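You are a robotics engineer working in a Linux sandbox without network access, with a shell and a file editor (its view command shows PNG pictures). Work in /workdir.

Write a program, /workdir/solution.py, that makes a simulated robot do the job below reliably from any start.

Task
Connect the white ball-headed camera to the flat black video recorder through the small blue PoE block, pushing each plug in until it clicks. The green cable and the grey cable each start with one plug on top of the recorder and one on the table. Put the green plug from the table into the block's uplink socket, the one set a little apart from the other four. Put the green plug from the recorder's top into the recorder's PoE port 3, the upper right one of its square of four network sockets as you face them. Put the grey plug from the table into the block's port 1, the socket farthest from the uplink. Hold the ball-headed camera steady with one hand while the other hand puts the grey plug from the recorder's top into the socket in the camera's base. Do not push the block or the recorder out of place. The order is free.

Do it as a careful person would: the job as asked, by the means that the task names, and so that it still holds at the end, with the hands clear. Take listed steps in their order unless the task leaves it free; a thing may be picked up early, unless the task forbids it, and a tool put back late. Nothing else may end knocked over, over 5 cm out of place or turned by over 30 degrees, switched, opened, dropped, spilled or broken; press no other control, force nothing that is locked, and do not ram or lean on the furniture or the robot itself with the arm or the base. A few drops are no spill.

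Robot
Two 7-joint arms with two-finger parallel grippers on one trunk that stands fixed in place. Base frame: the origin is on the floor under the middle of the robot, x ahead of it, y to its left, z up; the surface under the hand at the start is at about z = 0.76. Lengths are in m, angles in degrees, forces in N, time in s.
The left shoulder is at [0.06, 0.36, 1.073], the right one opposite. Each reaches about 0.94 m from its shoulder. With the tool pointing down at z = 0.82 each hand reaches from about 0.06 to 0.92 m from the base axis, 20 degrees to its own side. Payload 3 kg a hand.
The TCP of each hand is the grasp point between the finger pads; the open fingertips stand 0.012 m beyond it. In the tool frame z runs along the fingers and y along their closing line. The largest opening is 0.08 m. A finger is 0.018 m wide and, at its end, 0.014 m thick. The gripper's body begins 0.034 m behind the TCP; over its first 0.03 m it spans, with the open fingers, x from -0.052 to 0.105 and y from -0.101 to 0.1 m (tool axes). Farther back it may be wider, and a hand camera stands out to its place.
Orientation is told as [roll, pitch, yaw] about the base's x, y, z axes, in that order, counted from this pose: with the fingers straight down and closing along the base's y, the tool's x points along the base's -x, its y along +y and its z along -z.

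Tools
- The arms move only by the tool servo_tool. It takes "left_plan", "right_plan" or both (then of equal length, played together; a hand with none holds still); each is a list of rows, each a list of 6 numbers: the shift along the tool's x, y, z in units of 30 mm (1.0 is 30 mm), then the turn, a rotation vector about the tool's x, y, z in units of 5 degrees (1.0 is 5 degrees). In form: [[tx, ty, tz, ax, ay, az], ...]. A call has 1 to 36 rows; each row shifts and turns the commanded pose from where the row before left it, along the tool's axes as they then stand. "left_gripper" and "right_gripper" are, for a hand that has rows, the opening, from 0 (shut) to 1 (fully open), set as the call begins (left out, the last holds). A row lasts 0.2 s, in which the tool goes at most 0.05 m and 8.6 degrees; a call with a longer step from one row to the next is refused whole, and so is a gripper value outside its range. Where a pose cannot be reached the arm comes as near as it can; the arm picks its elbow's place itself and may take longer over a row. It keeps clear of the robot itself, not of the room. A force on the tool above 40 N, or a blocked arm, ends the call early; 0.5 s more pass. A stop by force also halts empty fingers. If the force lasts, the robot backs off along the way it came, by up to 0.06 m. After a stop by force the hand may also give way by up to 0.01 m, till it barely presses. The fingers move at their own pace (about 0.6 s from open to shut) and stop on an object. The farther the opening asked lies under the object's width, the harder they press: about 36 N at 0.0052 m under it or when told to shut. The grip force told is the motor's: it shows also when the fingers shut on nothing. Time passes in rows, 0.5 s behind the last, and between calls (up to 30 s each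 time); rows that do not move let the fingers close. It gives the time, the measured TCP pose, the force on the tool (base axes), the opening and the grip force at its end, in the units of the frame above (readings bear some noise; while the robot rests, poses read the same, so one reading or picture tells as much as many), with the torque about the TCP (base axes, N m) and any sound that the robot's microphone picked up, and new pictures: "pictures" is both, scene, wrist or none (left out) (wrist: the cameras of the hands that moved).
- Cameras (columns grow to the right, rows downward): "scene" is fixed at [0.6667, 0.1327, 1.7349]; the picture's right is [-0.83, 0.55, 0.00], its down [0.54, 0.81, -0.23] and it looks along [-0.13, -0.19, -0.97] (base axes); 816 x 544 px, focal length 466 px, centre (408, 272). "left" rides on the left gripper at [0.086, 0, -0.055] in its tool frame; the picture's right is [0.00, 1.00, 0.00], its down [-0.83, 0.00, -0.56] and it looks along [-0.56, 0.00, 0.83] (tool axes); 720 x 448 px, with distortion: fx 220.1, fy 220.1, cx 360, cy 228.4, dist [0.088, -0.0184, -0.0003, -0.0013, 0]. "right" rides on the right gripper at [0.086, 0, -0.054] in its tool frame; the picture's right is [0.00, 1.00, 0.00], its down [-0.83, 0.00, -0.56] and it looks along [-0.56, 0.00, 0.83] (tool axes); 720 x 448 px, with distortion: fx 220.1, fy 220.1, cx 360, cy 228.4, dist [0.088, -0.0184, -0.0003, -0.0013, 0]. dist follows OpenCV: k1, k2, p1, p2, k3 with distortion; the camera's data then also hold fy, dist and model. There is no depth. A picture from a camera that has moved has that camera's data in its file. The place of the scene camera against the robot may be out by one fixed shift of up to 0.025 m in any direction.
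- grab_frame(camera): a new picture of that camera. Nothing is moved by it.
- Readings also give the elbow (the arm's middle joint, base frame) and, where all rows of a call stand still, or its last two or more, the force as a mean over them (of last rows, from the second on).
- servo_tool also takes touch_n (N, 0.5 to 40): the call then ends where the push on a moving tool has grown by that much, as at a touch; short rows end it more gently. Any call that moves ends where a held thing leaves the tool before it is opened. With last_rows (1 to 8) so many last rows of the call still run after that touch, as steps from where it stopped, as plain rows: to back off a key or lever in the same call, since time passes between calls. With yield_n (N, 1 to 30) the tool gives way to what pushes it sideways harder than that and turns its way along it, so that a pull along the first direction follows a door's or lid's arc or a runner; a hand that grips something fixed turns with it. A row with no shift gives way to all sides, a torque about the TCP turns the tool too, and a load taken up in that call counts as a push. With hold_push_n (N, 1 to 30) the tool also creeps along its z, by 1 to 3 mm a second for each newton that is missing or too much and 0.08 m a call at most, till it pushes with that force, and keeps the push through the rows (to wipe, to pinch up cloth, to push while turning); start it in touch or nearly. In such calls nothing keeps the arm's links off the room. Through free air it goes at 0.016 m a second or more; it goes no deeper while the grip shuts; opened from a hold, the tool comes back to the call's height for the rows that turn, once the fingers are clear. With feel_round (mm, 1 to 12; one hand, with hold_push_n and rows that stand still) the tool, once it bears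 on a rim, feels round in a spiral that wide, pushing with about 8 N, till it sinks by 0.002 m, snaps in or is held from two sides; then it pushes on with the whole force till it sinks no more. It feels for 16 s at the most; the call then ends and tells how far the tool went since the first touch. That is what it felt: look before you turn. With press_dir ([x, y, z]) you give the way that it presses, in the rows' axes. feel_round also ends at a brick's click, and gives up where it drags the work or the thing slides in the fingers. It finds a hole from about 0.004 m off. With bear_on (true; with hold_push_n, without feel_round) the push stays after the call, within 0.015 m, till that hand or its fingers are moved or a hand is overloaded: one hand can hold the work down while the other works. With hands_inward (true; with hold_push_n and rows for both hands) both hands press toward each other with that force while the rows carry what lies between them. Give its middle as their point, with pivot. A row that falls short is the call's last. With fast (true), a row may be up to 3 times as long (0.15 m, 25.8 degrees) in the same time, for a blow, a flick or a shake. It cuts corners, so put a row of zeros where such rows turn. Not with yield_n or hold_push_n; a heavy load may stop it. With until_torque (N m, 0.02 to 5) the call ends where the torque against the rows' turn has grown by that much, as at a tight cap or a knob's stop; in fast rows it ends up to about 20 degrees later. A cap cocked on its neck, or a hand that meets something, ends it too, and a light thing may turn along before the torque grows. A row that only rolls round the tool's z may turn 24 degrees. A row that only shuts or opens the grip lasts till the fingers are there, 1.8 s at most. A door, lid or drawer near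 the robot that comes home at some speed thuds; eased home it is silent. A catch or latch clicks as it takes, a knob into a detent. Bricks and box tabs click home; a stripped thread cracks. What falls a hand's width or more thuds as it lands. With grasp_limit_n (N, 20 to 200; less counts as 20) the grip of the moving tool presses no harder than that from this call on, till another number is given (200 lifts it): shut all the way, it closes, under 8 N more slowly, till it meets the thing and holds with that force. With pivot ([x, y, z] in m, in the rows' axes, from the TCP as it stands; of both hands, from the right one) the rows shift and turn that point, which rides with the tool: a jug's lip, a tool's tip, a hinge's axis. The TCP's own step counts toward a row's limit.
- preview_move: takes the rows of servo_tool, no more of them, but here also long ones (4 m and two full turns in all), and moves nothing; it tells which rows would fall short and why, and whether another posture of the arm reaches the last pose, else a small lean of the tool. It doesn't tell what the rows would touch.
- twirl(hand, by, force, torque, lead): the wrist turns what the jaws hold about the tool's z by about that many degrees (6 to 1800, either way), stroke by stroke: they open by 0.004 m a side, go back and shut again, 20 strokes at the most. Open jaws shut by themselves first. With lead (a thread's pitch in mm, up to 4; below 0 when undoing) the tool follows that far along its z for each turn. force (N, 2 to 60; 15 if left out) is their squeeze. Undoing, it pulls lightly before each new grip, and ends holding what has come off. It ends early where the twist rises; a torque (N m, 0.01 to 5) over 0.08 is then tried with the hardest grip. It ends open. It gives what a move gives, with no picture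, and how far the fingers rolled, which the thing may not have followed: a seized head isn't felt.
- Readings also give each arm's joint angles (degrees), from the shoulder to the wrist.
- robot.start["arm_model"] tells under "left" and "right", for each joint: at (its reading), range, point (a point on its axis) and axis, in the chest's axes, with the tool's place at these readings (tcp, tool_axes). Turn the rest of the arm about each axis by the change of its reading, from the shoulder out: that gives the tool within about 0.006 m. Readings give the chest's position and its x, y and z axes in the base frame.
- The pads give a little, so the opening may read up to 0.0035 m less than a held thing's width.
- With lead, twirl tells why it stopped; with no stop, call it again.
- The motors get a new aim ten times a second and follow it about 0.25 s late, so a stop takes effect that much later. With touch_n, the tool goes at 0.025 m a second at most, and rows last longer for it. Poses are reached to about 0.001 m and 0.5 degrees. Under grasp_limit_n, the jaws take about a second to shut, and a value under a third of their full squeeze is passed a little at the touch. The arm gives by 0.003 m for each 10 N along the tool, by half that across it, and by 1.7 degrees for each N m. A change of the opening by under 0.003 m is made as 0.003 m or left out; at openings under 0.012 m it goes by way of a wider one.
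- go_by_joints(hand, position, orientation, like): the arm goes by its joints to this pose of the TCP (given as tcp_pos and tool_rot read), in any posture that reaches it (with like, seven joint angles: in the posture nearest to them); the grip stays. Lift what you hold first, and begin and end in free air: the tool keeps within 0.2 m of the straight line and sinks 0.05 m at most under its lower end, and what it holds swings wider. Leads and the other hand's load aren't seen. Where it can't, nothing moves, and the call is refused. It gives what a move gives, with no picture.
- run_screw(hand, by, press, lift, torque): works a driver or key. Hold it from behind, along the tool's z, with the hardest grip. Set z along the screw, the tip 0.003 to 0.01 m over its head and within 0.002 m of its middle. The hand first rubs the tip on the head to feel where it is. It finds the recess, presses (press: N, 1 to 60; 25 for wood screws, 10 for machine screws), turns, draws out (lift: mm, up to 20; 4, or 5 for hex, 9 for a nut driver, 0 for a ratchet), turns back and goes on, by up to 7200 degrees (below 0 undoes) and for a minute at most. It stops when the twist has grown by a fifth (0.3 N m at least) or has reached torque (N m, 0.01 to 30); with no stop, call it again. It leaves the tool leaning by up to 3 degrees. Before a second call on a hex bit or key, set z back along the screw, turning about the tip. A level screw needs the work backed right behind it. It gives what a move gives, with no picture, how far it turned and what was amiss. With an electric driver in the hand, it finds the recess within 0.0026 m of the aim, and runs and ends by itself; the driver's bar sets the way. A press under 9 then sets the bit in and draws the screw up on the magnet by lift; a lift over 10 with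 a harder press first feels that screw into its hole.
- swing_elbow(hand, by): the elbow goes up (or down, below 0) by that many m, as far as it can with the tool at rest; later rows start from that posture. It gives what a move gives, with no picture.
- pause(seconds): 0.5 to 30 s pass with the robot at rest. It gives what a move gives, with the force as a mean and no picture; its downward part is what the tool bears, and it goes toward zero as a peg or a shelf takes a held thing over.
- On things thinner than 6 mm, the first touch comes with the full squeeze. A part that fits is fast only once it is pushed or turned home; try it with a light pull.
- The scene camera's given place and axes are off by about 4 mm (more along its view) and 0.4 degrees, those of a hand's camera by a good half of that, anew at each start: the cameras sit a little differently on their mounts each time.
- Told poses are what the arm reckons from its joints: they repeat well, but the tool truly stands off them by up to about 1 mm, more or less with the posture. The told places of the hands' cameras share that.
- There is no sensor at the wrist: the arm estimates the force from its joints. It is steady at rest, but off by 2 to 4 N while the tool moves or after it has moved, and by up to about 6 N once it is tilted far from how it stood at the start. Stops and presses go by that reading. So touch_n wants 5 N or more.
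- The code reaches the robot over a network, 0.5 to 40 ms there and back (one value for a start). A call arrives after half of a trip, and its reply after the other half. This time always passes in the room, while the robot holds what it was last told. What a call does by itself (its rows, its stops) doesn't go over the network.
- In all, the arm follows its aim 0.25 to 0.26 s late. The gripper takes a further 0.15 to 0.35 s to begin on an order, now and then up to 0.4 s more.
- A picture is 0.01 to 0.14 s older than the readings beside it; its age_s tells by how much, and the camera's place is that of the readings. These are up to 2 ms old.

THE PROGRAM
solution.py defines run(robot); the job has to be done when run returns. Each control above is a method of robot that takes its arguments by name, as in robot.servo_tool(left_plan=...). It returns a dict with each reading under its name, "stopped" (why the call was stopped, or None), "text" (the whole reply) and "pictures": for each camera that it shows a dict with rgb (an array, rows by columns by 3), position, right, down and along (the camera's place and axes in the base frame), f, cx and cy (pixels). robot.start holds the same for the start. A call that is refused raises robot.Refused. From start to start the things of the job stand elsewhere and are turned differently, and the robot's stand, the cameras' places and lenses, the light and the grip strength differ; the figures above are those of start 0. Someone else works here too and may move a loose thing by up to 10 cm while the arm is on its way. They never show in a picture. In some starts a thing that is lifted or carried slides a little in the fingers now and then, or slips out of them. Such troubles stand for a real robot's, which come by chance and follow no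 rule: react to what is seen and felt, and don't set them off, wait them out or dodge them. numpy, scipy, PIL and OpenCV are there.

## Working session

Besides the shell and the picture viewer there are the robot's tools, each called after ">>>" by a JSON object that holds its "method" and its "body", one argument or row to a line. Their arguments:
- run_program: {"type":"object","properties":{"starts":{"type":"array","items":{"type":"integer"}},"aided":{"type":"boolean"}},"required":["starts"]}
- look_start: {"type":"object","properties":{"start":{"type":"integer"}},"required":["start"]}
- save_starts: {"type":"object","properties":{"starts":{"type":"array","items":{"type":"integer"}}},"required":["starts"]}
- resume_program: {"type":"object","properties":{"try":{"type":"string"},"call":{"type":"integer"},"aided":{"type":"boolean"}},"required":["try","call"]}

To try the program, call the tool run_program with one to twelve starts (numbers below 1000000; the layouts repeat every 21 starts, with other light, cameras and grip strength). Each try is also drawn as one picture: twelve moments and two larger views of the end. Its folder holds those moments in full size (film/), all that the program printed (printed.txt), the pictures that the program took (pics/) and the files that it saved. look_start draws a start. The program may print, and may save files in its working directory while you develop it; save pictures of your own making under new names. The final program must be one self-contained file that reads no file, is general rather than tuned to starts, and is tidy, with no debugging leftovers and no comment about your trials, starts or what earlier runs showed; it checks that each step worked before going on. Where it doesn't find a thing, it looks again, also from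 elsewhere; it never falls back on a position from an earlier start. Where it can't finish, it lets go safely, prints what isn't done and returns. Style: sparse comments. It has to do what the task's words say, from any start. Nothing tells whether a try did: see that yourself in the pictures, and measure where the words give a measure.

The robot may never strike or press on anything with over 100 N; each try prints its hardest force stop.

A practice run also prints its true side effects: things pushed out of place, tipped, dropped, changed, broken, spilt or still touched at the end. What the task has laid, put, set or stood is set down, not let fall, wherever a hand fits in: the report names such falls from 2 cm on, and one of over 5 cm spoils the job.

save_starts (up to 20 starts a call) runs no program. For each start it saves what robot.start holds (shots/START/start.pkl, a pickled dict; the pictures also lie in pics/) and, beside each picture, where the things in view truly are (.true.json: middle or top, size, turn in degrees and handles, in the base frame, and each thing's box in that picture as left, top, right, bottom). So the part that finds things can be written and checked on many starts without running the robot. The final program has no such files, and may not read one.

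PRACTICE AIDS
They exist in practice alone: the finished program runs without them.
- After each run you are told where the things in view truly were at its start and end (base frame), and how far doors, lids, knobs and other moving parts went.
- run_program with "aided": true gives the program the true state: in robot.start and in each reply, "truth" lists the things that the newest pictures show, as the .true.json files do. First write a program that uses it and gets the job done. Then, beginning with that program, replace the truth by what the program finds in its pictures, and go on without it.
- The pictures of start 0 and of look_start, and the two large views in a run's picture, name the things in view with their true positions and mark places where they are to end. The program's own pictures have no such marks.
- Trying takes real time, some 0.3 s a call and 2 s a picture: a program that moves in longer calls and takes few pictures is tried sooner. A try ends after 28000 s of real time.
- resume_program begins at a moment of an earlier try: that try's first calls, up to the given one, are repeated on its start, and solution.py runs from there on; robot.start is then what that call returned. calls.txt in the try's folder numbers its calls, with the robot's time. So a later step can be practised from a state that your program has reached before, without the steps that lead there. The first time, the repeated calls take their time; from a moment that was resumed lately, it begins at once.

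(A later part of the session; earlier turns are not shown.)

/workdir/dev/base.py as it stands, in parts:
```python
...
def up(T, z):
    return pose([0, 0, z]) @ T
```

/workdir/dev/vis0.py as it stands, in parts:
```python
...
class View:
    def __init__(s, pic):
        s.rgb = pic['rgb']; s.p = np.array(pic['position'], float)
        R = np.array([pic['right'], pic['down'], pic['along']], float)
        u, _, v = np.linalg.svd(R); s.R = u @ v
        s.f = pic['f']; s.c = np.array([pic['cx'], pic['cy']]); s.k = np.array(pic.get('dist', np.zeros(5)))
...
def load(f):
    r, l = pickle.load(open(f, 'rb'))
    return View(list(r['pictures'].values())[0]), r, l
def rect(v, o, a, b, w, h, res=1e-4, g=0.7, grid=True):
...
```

View /workdir/view/a.png

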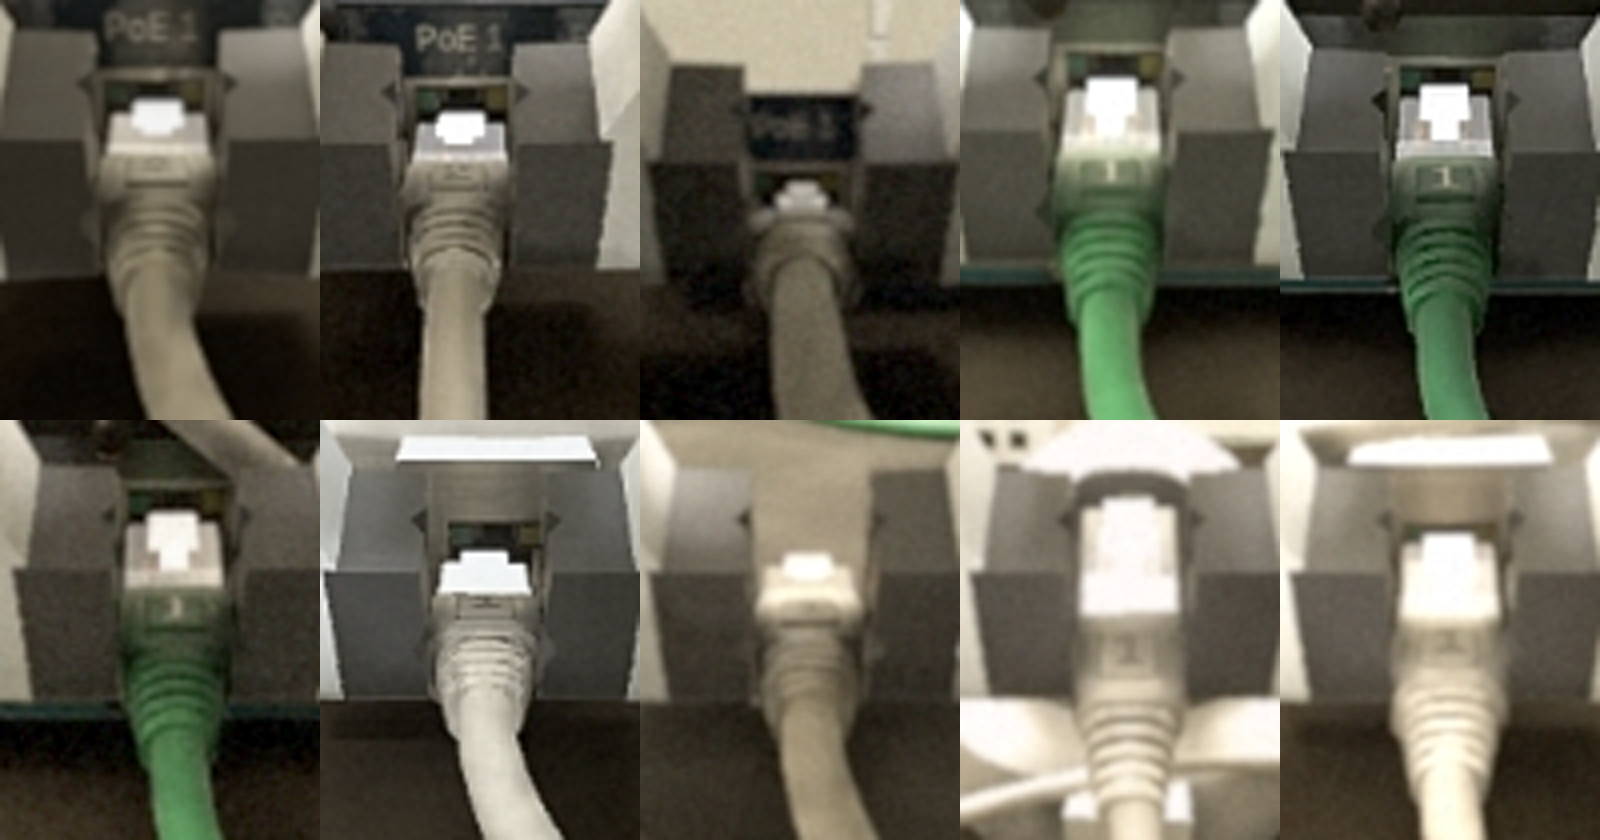

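```bash
cd /workdir; cat >> dev/vis0.py <<'E'
from scipy.spatial.transform import Rotation as Rot
DOWN = np.diag([-1.0, 1.0, -1.0])
def toolpose(l, h):
    T = np.eye(4); T[:3, 3] = l[h + '_tcp_pos']; T[:3, :3] = Rot.from_euler('xyz', l[h + '_tool_rot'], degrees=True).as_matrix() @ DOWN
    return T
E
python3 - <<'E'
import sys; sys.path.insert(0,'dev')
from vis0 import *
for h in ('left','right'):
    M=[]
    for s in range(21):
        d=pickle.load(open(f'shots/{s}/start.pkl','rb')); T=toolpose(d,h); v=View(d['pictures'][h])
        M.append(np.r_[T[:3,:3].T@(v.p-T[:3,3]), (v.R@T[:3,:3]).ravel()])
    print(h,np.round(np.mean(M,0),4),np.round(np.std(M,0),4), d['pictures'][h]['dist'])
rows=[]
for f in ['007_start17/b0','007_start9/c0']:
    v,r,l=load(f'runs/{f}.pkl'); h=list(r['pictures'])[0]; T=toolpose(l,h)
    R=T[:3,:3]
    rows.append(np.hstack([rect(v,T[:3,3]+R@[0.009,y,-0.01],R[:,1],-R[:,2],0.04,0.06,g=0.8)[:600,:400] for y in (-0.055,0.055)]))
cv2.imwrite('view/a.png',np.hstack(rows))
E
```

```text
left [ 8.560e-02 -0.000e+00 -5.460e-02  2.000e-04  1.000e+00  0.000e+00
 -8.269e-01  2.000e-04 -5.624e-01 -5.624e-01  1.000e-04  8.269e-01] [0.0002 0.0002 0.0002 0.0011 0.     0.0008 0.0007 0.001  0.001  0.001
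 0.0009 0.0007] [ 0.088  -0.0184 -0.0003 -0.0013  0.    ]
right [ 8.560e-02  1.000e-04 -5.440e-02 -0.000e+00  1.000e+00  0.000e+00
 -8.267e-01 -0.000e+00 -5.626e-01 -5.626e-01 -1.000e-04  8.267e-01] [0.0004 0.0003 0.0002 0.0009 0.     0.001  0.0007 0.0011 0.001  0.001
 0.0008 0.0007] [ 0.088  -0.0184 -0.0003 -0.0013  0.    ]
```

View /workdir/view/a.png

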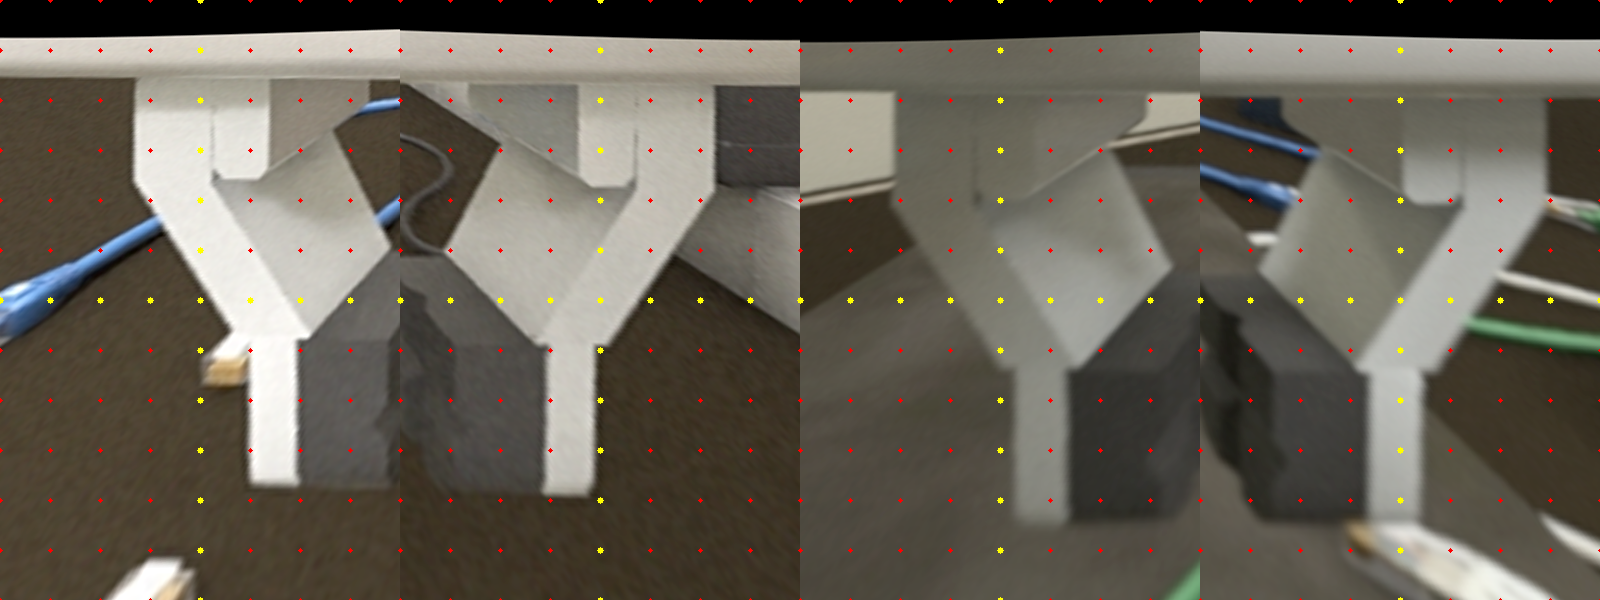

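```bash
cd /workdir; cat > dev/p1_geom.py <<'E'
"""Wires a turret camera to a video recorder through a PoE block.

Things are found in the hand cameras' pictures by fitting edge models of their shapes. A pose is a
4x4 matrix; a thing's x axis is the way a plug goes in, its z axis is up. Models are in millimetres.
"""
import itertools

import cv2
import numpy as np
from scipy.spatial.transform import Rotation

MM = 0.001
EX, EY, EZ = np.eye(3)
DOWN = np.diag([-1.0, 1.0, -1.0])
HANDS = ("left", "right")


# ---------------------------------------------------------------- poses

def pose(p=(0, 0, 0), yaw=0.0, pitch=0.0, roll=0.0):
    """Pitch raises the x axis."""
    T = np.eye(4)
    T[:3, :3] = Rotation.from_euler("xyz", [roll, -pitch, yaw], degrees=True).as_matrix()
    T[:3, 3] = p
    return T


def tool(p=(0, 0, 0), yaw=0.0, lean=0.0, roll=0.0):
    """Fingers down, leaning forward by lean."""
    T = pose(p, yaw, lean, roll)
    T[:3, :3] = T[:3, :3] @ DOWN
    return T


def shifted(T, x=0.0, y=0.0, z=0.0):
    return T @ pose((x, y, z))


def raised(T, z):
    return pose((0, 0, z)) @ T


def angles(T):
    """Yaw, pitch and roll as pose() takes them."""
    roll, pitch, yaw = Rotation.from_matrix(T[:3, :3]).as_euler("xyz", degrees=True)
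    return yaw, -pitch, roll


def heading(T):
    return np.degrees(np.arctan2(T[1, 0], T[0, 0]))


def level(T):
    return pose(T[:3, 3], heading(T))


def wrap(angle):
    return (angle + 180.0) % 360.0 - 180.0


def inv(T):
    return np.linalg.inv(T)


def place(T, points):
    return points @ T[:3, :3].T + T[:3, 3]


def apart(A, B):
    return float(np.linalg.norm(A[:3, 3] - B[:3, 3]))


def turn_between(A, B):
    return float(np.degrees(Rotation.from_matrix(A[:3, :3].T @ B[:3, :3]).magnitude()))


def nudges(q):
    """Poses from rows of (x, y, z in mm, roll, pitch, yaw in degrees)."""
    q = np.atleast_2d(q)
    T = np.tile(np.eye(4), (len(q), 1, 1))
    T[:, :3, :3] = Rotation.from_euler("xyz", q[:, 3:] * [1, -1, 1], degrees=True).as_matrix()
    T[:, :3, 3] = q[:, :3] * MM
    return T


E
cat > dev/p2_edges.py <<'E'
# ---------------------------------------------------------------- pictures and edge fitting

class View:
    """A picture with the pose of its camera (axes: right, down, along)."""

    def __init__(self, picture, camera=None):
        if camera is None:
            u, _, v = np.linalg.svd(np.array([picture[k] for k in ("right", "down", "along")], float).T)
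            camera = pose(picture["position"])
            camera[:3, :3] = u @ v
        self.camera = camera
        self.rgb = np.asarray(picture["rgb"], np.float32)
        self.focal = np.array([picture["f"], picture.get("fy", picture["f"])])
        self.centre = np.array([picture["cx"], picture["cy"]])
        self.dist = np.asarray(picture.get("dist", np.zeros(5)), float)
        self.grey = cv2.GaussianBlur(self.rgb @ np.float32([0.3, 0.55, 0.15]), (0, 0), 0.6)
        self.free = np.ones(self.grey.shape, np.float32)
        self.slopes = {}

    def project(self, points):
        q = (points - self.camera[:3, 3]) @ self.camera[:3, :3]
        depth = np.maximum(q[..., 2], 1e-3)
        x, y = q[..., 0] / depth, q[..., 1] / depth
        r = np.minimum(x * x + y * y, 4.0)
        k1, k2, p1, p2 = self.dist[:4]
        gain = 1 + r * (k1 + r * k2)
        u = x * gain + 2 * p1 * x * y + p2 * (r + 2 * x * x)
        v = y * gain + 2 * p2 * x * y + p1 * (r + 2 * y * y)
        return np.clip(np.stack([u, v], -1) * self.focal + self.centre, -5000, 5000)

    def cover(self, points):
        """Marks what lies behind the hull of these points as not seen."""
        hull = cv2.convexHull(np.round(self.project(points)).astype(np.int32))
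        cv2.fillConvexPoly(self.free, hull, 0.0)

    def slope(self, blur):
        """The brightness gradient, squashed to a length below one."""
        if blur not in self.slopes:
            image = cv2.GaussianBlur(np.sqrt(self.grey + 10), (0, 0), blur)
            g = np.dstack([cv2.Sobel(image, -1, 1, 0), cv2.Sobel(image, -1, 0, 1)]) / 8
            self.slopes[blur] = g / (np.linalg.norm(g, axis=2, keepdims=True) + 0.25 / (0.5 + blur))
        return self.slopes[blur]


def sample(image, uv, how=cv2.INTER_LINEAR):
    flat = uv.reshape(-1, 2).astype(np.float32)
    padded = np.zeros((-(-len(flat) // 1024) * 1024, 2), np.float32)
    padded[:len(flat)] = flat
    values = cv2.remap(image, padded.reshape(-1, 1024, 2), None, how)
    return values.reshape(len(padded), -1)[:len(flat)].reshape(uv.shape[:-1] + image.shape[2:])


def edge(a, b, bright, pieces=1):
    """Rows of (start, end, way to the brighter side) along a straight edge."""
    ends = np.linspace(np.array(a, float), np.array(b, float), pieces + 1)
    return [(p, q, np.array(bright, float)) for p, q in zip(ends, ends[1:])]


def mirrored(edges):
    return edges + [tuple(v * [1, -1, 1] for v in e) for e in edges]


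def corners(low, high):
    return np.array(list(itertools.product(*zip(low, high))), float) * MM


class Model:
    """Edges, and the boxes that may hide them."""

    def __init__(self, edges, boxes=()):
        self.edges = np.array(edges) * MM
        self.boxes = np.array(boxes, float).reshape(-1, 2, 3) * MM

    def seen(self, T, view):
        eye = place(inv(T), view.camera[:3, 3])
        middle = self.edges[:, :2].mean(1)
        way = eye - middle + 1e-9
        t = (self.boxes[:, :, None] - middle) / way
        enter, leave = t.min(1).max(2), t.max(1).min(2)
        return self.edges[~((enter < leave) & (enter > 0) & (enter < 1)).any(0)]


def in_picture(edges, T, view):
    """Middles, half spans and bright-side normals, in pixels, of edges at one pose or many."""
    R, p = T[..., :3, :3], T[..., None, :3, 3]
    middle = edges[:, :2].mean(1)
    a, b, c = (view.project(v @ np.swapaxes(R, -1, -2) + p) for v in (edges[:, 0], edges[:, 1], middle + edges[:, 2]))
    middle, half = (a + b) / 2, (b - a) / 2
    normal = half[..., ::-1] * [1, -1] / (np.linalg.norm(half, axis=-1, keepdims=True) + 1e-9)
    return middle, half, normal * np.sign(((c - middle) * normal).sum(-1, keepdims=True))


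def agreement(model, poses, views, blur=0.5):
    """For each pose, how well the pictures bear out the model's edges, from -1 to 1."""
    total, count = np.zeros(len(poses)), np.zeros(len(poses))
    for view in views:
        edges = model.seen(poses[len(poses) // 2], view)
        for i in range(0, len(poses), 4000):
            middle, half, normal = in_picture(edges, poses[i:i + 4000], view)
            for along in (-0.5, 0.5):
                uv = middle + along * half
                free = sample(view.free, uv)
                total[i:i + 4000] += (free * (sample(view.slope(blur), uv) * normal).sum(-1)).sum(-1)
                count[i:i + 4000] += free.sum(-1)
    return total / np.maximum(count, len(model.edges))


def search(model, T, views, blur=0.5, **spans):
    """The best pose on a grid around T; spans are x=(reach, step) and so on, in mm and degrees."""
    axes = []
    for name in ("x", "y", "z", "roll", "pitch", "yaw"):
        reach, step = spans.get(name, (0, 1))
        axes.append(np.arange(-round(reach / step), round(reach / step) + 1) * step)
    poses = T @ nudges(np.stack(np.meshgrid(*axes, indexing="ij"), -1).reshape(-1, 6))
    scores = agreement(model, poses, views, blur)
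    return poses[scores.argmax()], scores.max()


def find_edges(edges, T, view, reach):
    """Where each edge truly lies in the picture, with its normal and a weight."""
    middle, half, normal = in_picture(edges, T, view)
    steps = np.arange(-reach - 0.75, reach + 0.76, 0.25)
    uv = (middle[:, None, None] + np.linspace(-0.85, 0.85, 7)[:, None, None] * half[:, None, None]
          + steps[:, None] * normal[:, None, None])
    profile = sample(view.grey, uv, cv2.INTER_CUBIC).mean(1)
    slope, steps = profile[:, 4:] - profile[:, :-4], steps[2:-2]
    inner = slope[:, 1:-1]
    peaks = np.where((inner >= slope[:, :-2]) & (inner >= slope[:, 2:]), inner, 0)
    peaks = peaks * np.exp(-0.5 * (steps[1:-1] / reach) ** 2)
    k, rows = peaks.argmax(1) + 1, np.arange(len(edges))
    before, top, after = slope[rows, k - 1], slope[rows, k], slope[rows, k + 1]
    offset = steps[k] + 0.125 * np.clip((after - before) / np.maximum(2 * top - before - after, 1e-6), -1, 1)
    contrast = np.maximum(peaks.max(1), 0) / np.sqrt(np.maximum(profile[rows, k + 2], 0) + 20)
    length = 2 * np.linalg.norm(half, axis=1)
    free = sample(view.free, uv[:, ::3, len(steps) // 2 + 2]).min(1) > 0.99
    weight = contrast ** 2 / (contrast ** 2 + 0.5) * np.minimum(length / 6, 1) * free
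    return middle + offset[:, None] * normal, normal, weight, free


def fit(model, T, views, slack, start=None, reaches=(2.5, 1.5, 1.25)):
    """Refines a pose. slack: how far it may be off T along each axis (mm, degrees).

    Gives the pose and the share of the visible edges that were found in place."""
    slack = np.maximum(np.array(slack, float), 1e-4)
    q = np.zeros(6)
    if start is not None:
        D = inv(T) @ start
        q = np.r_[D[:3, 3] / MM, angles(D)[::-1]]
    probes = np.vstack([np.zeros(6), 0.01 * np.eye(6)])
    for reach in reaches:
        now = T @ nudges(q)[0]
        sets = [(view, model.seen(now, view)) for view in views]
        found = [find_edges(edges, now, view, reach) for view, edges in sets]
        target, normal, weight, free = (np.concatenate(part) for part in zip(*found))
        for _ in range(4):
            poses = T @ nudges(q + probes)
            middle = np.concatenate([in_picture(edges, poses, view)[0] for view, edges in sets], 1)
            miss = ((middle - target) * normal).sum(-1)
            J = (miss[1:] - miss[0]).T / 0.01
            w = weight / (1 + (miss[0] / (0.3 * reach)) ** 2) / 0.25 ** 2
            q = q - np.linalg.solve(J.T @ (w[:, None] * J) + np.diag(slack ** -2), J.T @ (w * miss[0]) + q / slack ** 2)
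    good = (np.abs(miss[0]) < 0.8) & (weight > 0.15)
    return T @ nudges(q)[0], good.sum() / max(free.sum(), len(model.edges) / 2)


E
cat > dev/dv.py <<'E'
import pickle, json, glob, sys, time
import re
for _f in sorted(glob.glob('/workdir/dev/p[0-9]_*.py')): exec(compile(open(_f).read(), _f, 'exec'))
def toolpose(l, h):
    T = np.eye(4); T[:3, 3] = l[h + '_tcp_pos']; T[:3, :3] = Rotation.from_euler('xyz', l[h + '_tool_rot'], degrees=True).as_matrix() @ DOWN
    return T
def load(f):
    r, l = pickle.load(open('/workdir/runs/' + f + '.pkl', 'rb'))
    h = list(r['pictures'])[0]
    return r['pictures'][h], h, l, {t['name']: t for t in r.get('truth', [])}
def start(s):
    d = pickle.load(open(f'/workdir/shots/{s}/start.pkl', 'rb'))
    T = {}
    for c in ['scene', 'left', 'right']:
        for t in json.load(open(f'/workdir/shots/{s}/pics/000_{c}.true.json'))['things']: T[t['name']] = t
    return d, T
def tpose(t): return pose(t['centre'], t['yaw'] + 90)
def draw(view, items, centre, w, h, s, g=0.8):
    x, y = int(centre[0] - w / 2), int(centre[1] - h / 2)
    M = np.array([[s, 0, -s * x], [0, s, -s * y]], float)
    im = cv2.warpAffine((255 * (view.rgb[:, :, ::-1] / 255.) ** g).astype(np.uint8), M, (int(w * s), int(h * s)), flags=cv2.INTER_CUBIC)
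    for model, T, col in items:
        m, hf, n = in_picture(model.seen(T, view), T, view)
        for a, b in zip(m - hf, m + hf):
            cv2.line(im, tuple(np.round((a - [x, y]) * s * 16).astype(int)), tuple(np.round((b - [x, y]) * s * 16).astype(int)), col, 1, cv2.LINE_AA, 4)
    return np.ascontiguousarray(im[::-1, ::-1])
def sheet(ims, nc, name='a'):
    ims = list(ims)
    while len(ims) % nc: ims.append(0 * ims[0])
    cv2.imwrite(f'/workdir/view/{name}.png', np.vstack([np.hstack(ims[i:i + nc]) for i in range(0, len(ims), nc)]))
def rect(v, T, w, h, res=1e-4, g=0.7, grid=0.005):
    U, V = np.meshgrid((np.arange(round(w / res)) * res - w / 2), (h / 2 - np.arange(round(h / res)) * res))
    uv = v.project(place(T, np.dstack([U, V, 0 * U])))
    im = np.clip(sample(v.rgb, uv, cv2.INTER_CUBIC)[:, :, ::-1], 0, 255)
    im = (255 * (im / 255.) ** g).astype(np.uint8)
    if grid:
        for k in range(-40, 41):
            for j in range(-40, 41):
                cv2.circle(im, (int(round((k * grid + w / 2) / res)), int(round((h / 2 - j * grid) / res))), 1 if k and j else 2, (0, 0, 255) if k and j else (0, 255, 255), -1)
    return im
np.set_printoptions(suppress=True, precision=2, linewidth=200)
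E
cat > dev/t_fing.py <<'E'
exec(open('/workdir/dev/dv.py').read())
par = dict(y1=8.8, y2=13.8, z3=10.5, z4=-4.5, y5=15.5, y6=25.0, y7=25.5)
def fingers(w, p):
    h = w / MM / 2; x = 8.7
    e = edge((x, h + p['y1'], -3), (x, h + p['y1'], 9), EY, 3)
    e += edge((x, h + p['y2'], -3), (x, h + p['y2'], 9), -EY, 2)
    e += edge((x, h + 9.5, p['z3']), (x, h + 13, p['z3']), -EZ, 1)
    e += edge((-7, h + 8.5, p['z4']), (7, h + 8.5, p['z4']), EY - EZ, 3)
    e += edge((9.5, h + p['y5'], -5.5), (9.5, h + p['y6'], -19.5), -EY, 3)
    e += edge((10, h + p['y7'], -22), (10, h + p['y7'], -28), -EY, 1)
    return Model(mirrored(e))
data = []
for s in range(21):
    d, _ = start(s)
    for h in HANDS: data.append((View(d['pictures'][h]), toolpose(d, h), d[h + '_width']))
from scipy.optimize import least_squares
Ts = []
for v, T, w in data:
    m = fingers(w, par)
    F, sc = search(m, T, [v], 1.2, x=(7, 1.4), y=(7, 0.7), z=(7, 0.7))
    Ts.append(F)
for it in range(4):
    res = []; Q = []
    for i, (v, T, w) in enumerate(data):
        m = fingers(w, par)
        F, sc = fit(m, T, [v], (2.5, 2.5, 2.5, .3, .3, .3), Ts[i]); Ts[i] = F
        tg, n, wt, fr = find_edges(m.edges, F, v, 2)
        res.append((tg, n, wt, F, v, w, T)); D = inv(T) @ F; Q.append(np.r_[D[:3, 3] / MM, angles(D), sc])
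    Q = np.array(Q); print('mean', Q.mean(0), 'std', Q.std(0), 'min score', Q[:, 6].min())
    def f(x):
        p = dict(zip(par, x[:len(par)])); out = []
        for tg, n, wt, F, v, w, T in res:
            out.append(((in_picture(fingers(w, p).edges, F @ nudges(-Q.mean(0)[[0, 1, 2, 5, 4, 3]] * [1, 0, 1, 0, 1, 0])[0], v)[0] - tg) * n).sum(1) * np.sqrt(wt))
        return np.concatenate(out)
    r = least_squares(f, list(par.values()), loss='cauchy', f_scale=0.4)
    par = dict(zip(par, np.round(r.x, 2))); print({k: float(v) for k, v in par.items()})
    R = r.fun.reshape(len(res), -1); print(np.median(R, 0)[:13], '\n', np.median(np.abs(R), 0)[:13])
print(Q[:12])
E
python3 dev/t_fing.py
```

```text
mean [ 1.08  0.03 -0.73 -0.04 -0.61  0.12  0.75] std [2.04 1.54 2.47 0.12 0.37 0.16 0.14] min score 0.5384615384615384
{'y1': 9.7, 'y2': 14.79, 'z3': 10.49, 'z4': -5.18, 'y5': 15.71, 'y6': 25.3, 'y7': 26.21}
[ 0.22  0.28  0.34 -0.03 -0.24 -0.4  -0.01 -0.07 -0.09  0.    0.    0.01  0.  ] 
 [0.31 0.33 0.37 0.13 0.27 0.44 0.06 0.11 0.14 0.11 0.07 0.06 0.04]
mean [-0.07 -0.02 -0.    0.01 -0.36  0.04  0.9 ] std [2.07 1.54 2.48 0.12 0.14 0.11 0.1 ] min score 0.7307692307692307
{'y1': 9.73, 'y2': 14.77, 'z3': 10.46, 'z4': -5.17, 'y5': 15.49, 'y6': 24.97, 'y7': 26.0}
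[ 0.    0.05  0.17  0.04 -0.11 -0.05 -0.02 -0.02 -0.01  0.01  0.    0.01  0.02] 
 [0.09 0.1  0.17 0.09 0.15 0.1  0.05 0.06 0.05 0.07 0.04 0.06 0.05]
mean [-0.02 -0.04  0.    0.01 -0.04  0.    0.9 ] std [2.07 1.53 2.48 0.13 0.12 0.11 0.1 ] min score 0.7307692307692307
{'y1': 9.73, 'y2': 14.76, 'z3': 10.45, 'z4': -5.17, 'y5': 15.44, 'y6': 24.91, 'y7': 25.96}
[-0.05  0.01  0.12  0.04 -0.08  0.   -0.    0.01  0.    0.    0.    0.    0.01] 
 [0.08 0.07 0.12 0.08 0.13 0.09 0.04 0.05 0.04 0.05 0.03 0.03 0.04]
mean [-0.01 -0.04  0.    0.01  0.02 -0.    0.9 ] std [2.07 1.53 2.48 0.13 0.12 0.11 0.1 ] min score 0.7307692307692307
{'y1': 9.73, 'y2': 14.76, 'z3': 10.45, 'z4': -5.17, 'y5': 15.44, 'y6': 24.91, 'y7': 25.96}
[-0.07 -0.    0.12  0.03 -0.06  0.   -0.    0.01  0.    0.    0.    0.    0.01] 
 [0.09 0.06 0.12 0.09 0.12 0.08 0.04 0.05 0.03 0.05 0.01 0.04 0.02]
[[-1.84 -0.61 -0.38 -0.1   0.06 -0.03  0.73]
 [-0.73 -1.22  1.01  0.07  0.34  0.1   0.96]
 [-0.01 -2.23  1.95 -0.01 -0.03 -0.14  0.73]
 [ 0.48 -1.81  0.28  0.03 -0.03 -0.03  1.  ]
 [ 1.56  0.39 -1.52 -0.    0.01 -0.11  0.92]
 [-0.4   0.16  0.09  0.05  0.15  0.03  1.  ]
 [-0.15  1.95 -0.68 -0.12 -0.07 -0.03  0.96]
 [ 4.18 -0.52 -0.12  0.11  0.25  0.    1.  ]
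 [-2.37 -0.64  3.15 -0.07  0.1   0.18  0.81]
 [-0.23  0.18 -0.28  0.1   0.01  0.02  1.  ]
 [-1.14  1.05 -0.78 -0.12  0.    0.05  0.77]
 [-0.49  2.49 -3.16 -0.07 -0.05  0.09  0.92]]
```

```bash
cd /workdir && ls -la . dev runs
```

```text
.:
total 44
drwxr-xr-x  8 agent agent 4096 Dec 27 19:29 .
drwxr-xr-x 22 root  root  4096 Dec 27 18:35 ..
drwxr-xr-x  2 agent agent 4096 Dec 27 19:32 dev
drwxr-xr-x  2 agent agent 4096 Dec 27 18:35 pics
drwxr-xr-x 12 agent agent 4096 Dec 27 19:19 runs
drwxr-xr-x 23 agent agent 4096 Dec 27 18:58 shots
-rw-r--r--  1 agent agent 5545 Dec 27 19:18 solution.py
drwxr-xr-x  3 agent agent 4096 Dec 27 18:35 start0
drwxr-xr-x  2 agent agent 4096 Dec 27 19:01 view

dev:
total 68
drwxr-xr-x 2 agent agent 4096 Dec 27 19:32 .
drwxr-xr-x 8 agent agent 4096 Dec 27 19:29 ..
-rw-r--r-- 1 agent agent 2672 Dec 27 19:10 base.py
-rw-r--r-- 1 agent agent 2341 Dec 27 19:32 dv.py
-rw-r--r-- 1 agent agent 1214 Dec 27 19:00 e1.py
-rw-r--r-- 1 agent agent 1724 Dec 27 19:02 e2.py
-rw-r--r-- 1 agent agent 1421 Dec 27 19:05 e3.py
-rw-r--r-- 1 agent agent 2655 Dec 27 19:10 e4.py
-rw-r--r-- 1 agent agent 2873 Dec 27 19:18 e5.py
-rw-r--r-- 1 agent agent 2031 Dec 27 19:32 p1_geom.py
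-rw-r--r-- 1 agent agent 7977 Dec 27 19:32 p2_edges.py
-rw-r--r-- 1 agent agent 1080 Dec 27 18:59 summ.py
-rw-r--r-- 1 agent agent 1948 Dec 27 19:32 t_fing.py
-rw-r--r-- 1 agent agent  512 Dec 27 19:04 tile.py
-rw-r--r-- 1 agent agent  563 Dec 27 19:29 tile2.py
-rw-r--r-- 1 agent agent 1798 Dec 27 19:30 vis0.py

runs:
total 48
drwxr-xr-x 12 agent agent 4096 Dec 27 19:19 .
drwxr-xr-x  8 agent agent 4096 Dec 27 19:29 ..
drwxr-xr-x  4 agent agent 4096 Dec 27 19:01 003_start14
drwxr-xr-x  4 agent agent 4096 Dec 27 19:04 004_start14
drwxr-xr-x  4 agent agent 4096 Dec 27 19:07 005_start4
drwxr-xr-x  4 agent agent 4096 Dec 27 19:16 006_start14
drwxr-xr-x  4 agent agent 4096 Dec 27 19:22 007_start0
drwxr-xr-x  4 agent agent 4096 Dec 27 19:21 007_start1
drwxr-xr-x  4 agent agent 4096 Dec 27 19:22 007_start17
drwxr-xr-x  4 agent agent 4096 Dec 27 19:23 007_start4
drwxr-xr-x  4 agent agent 4096 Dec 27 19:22 007_start8
drwxr-xr-x  4 agent agent 4096 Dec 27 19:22 007_start9
```

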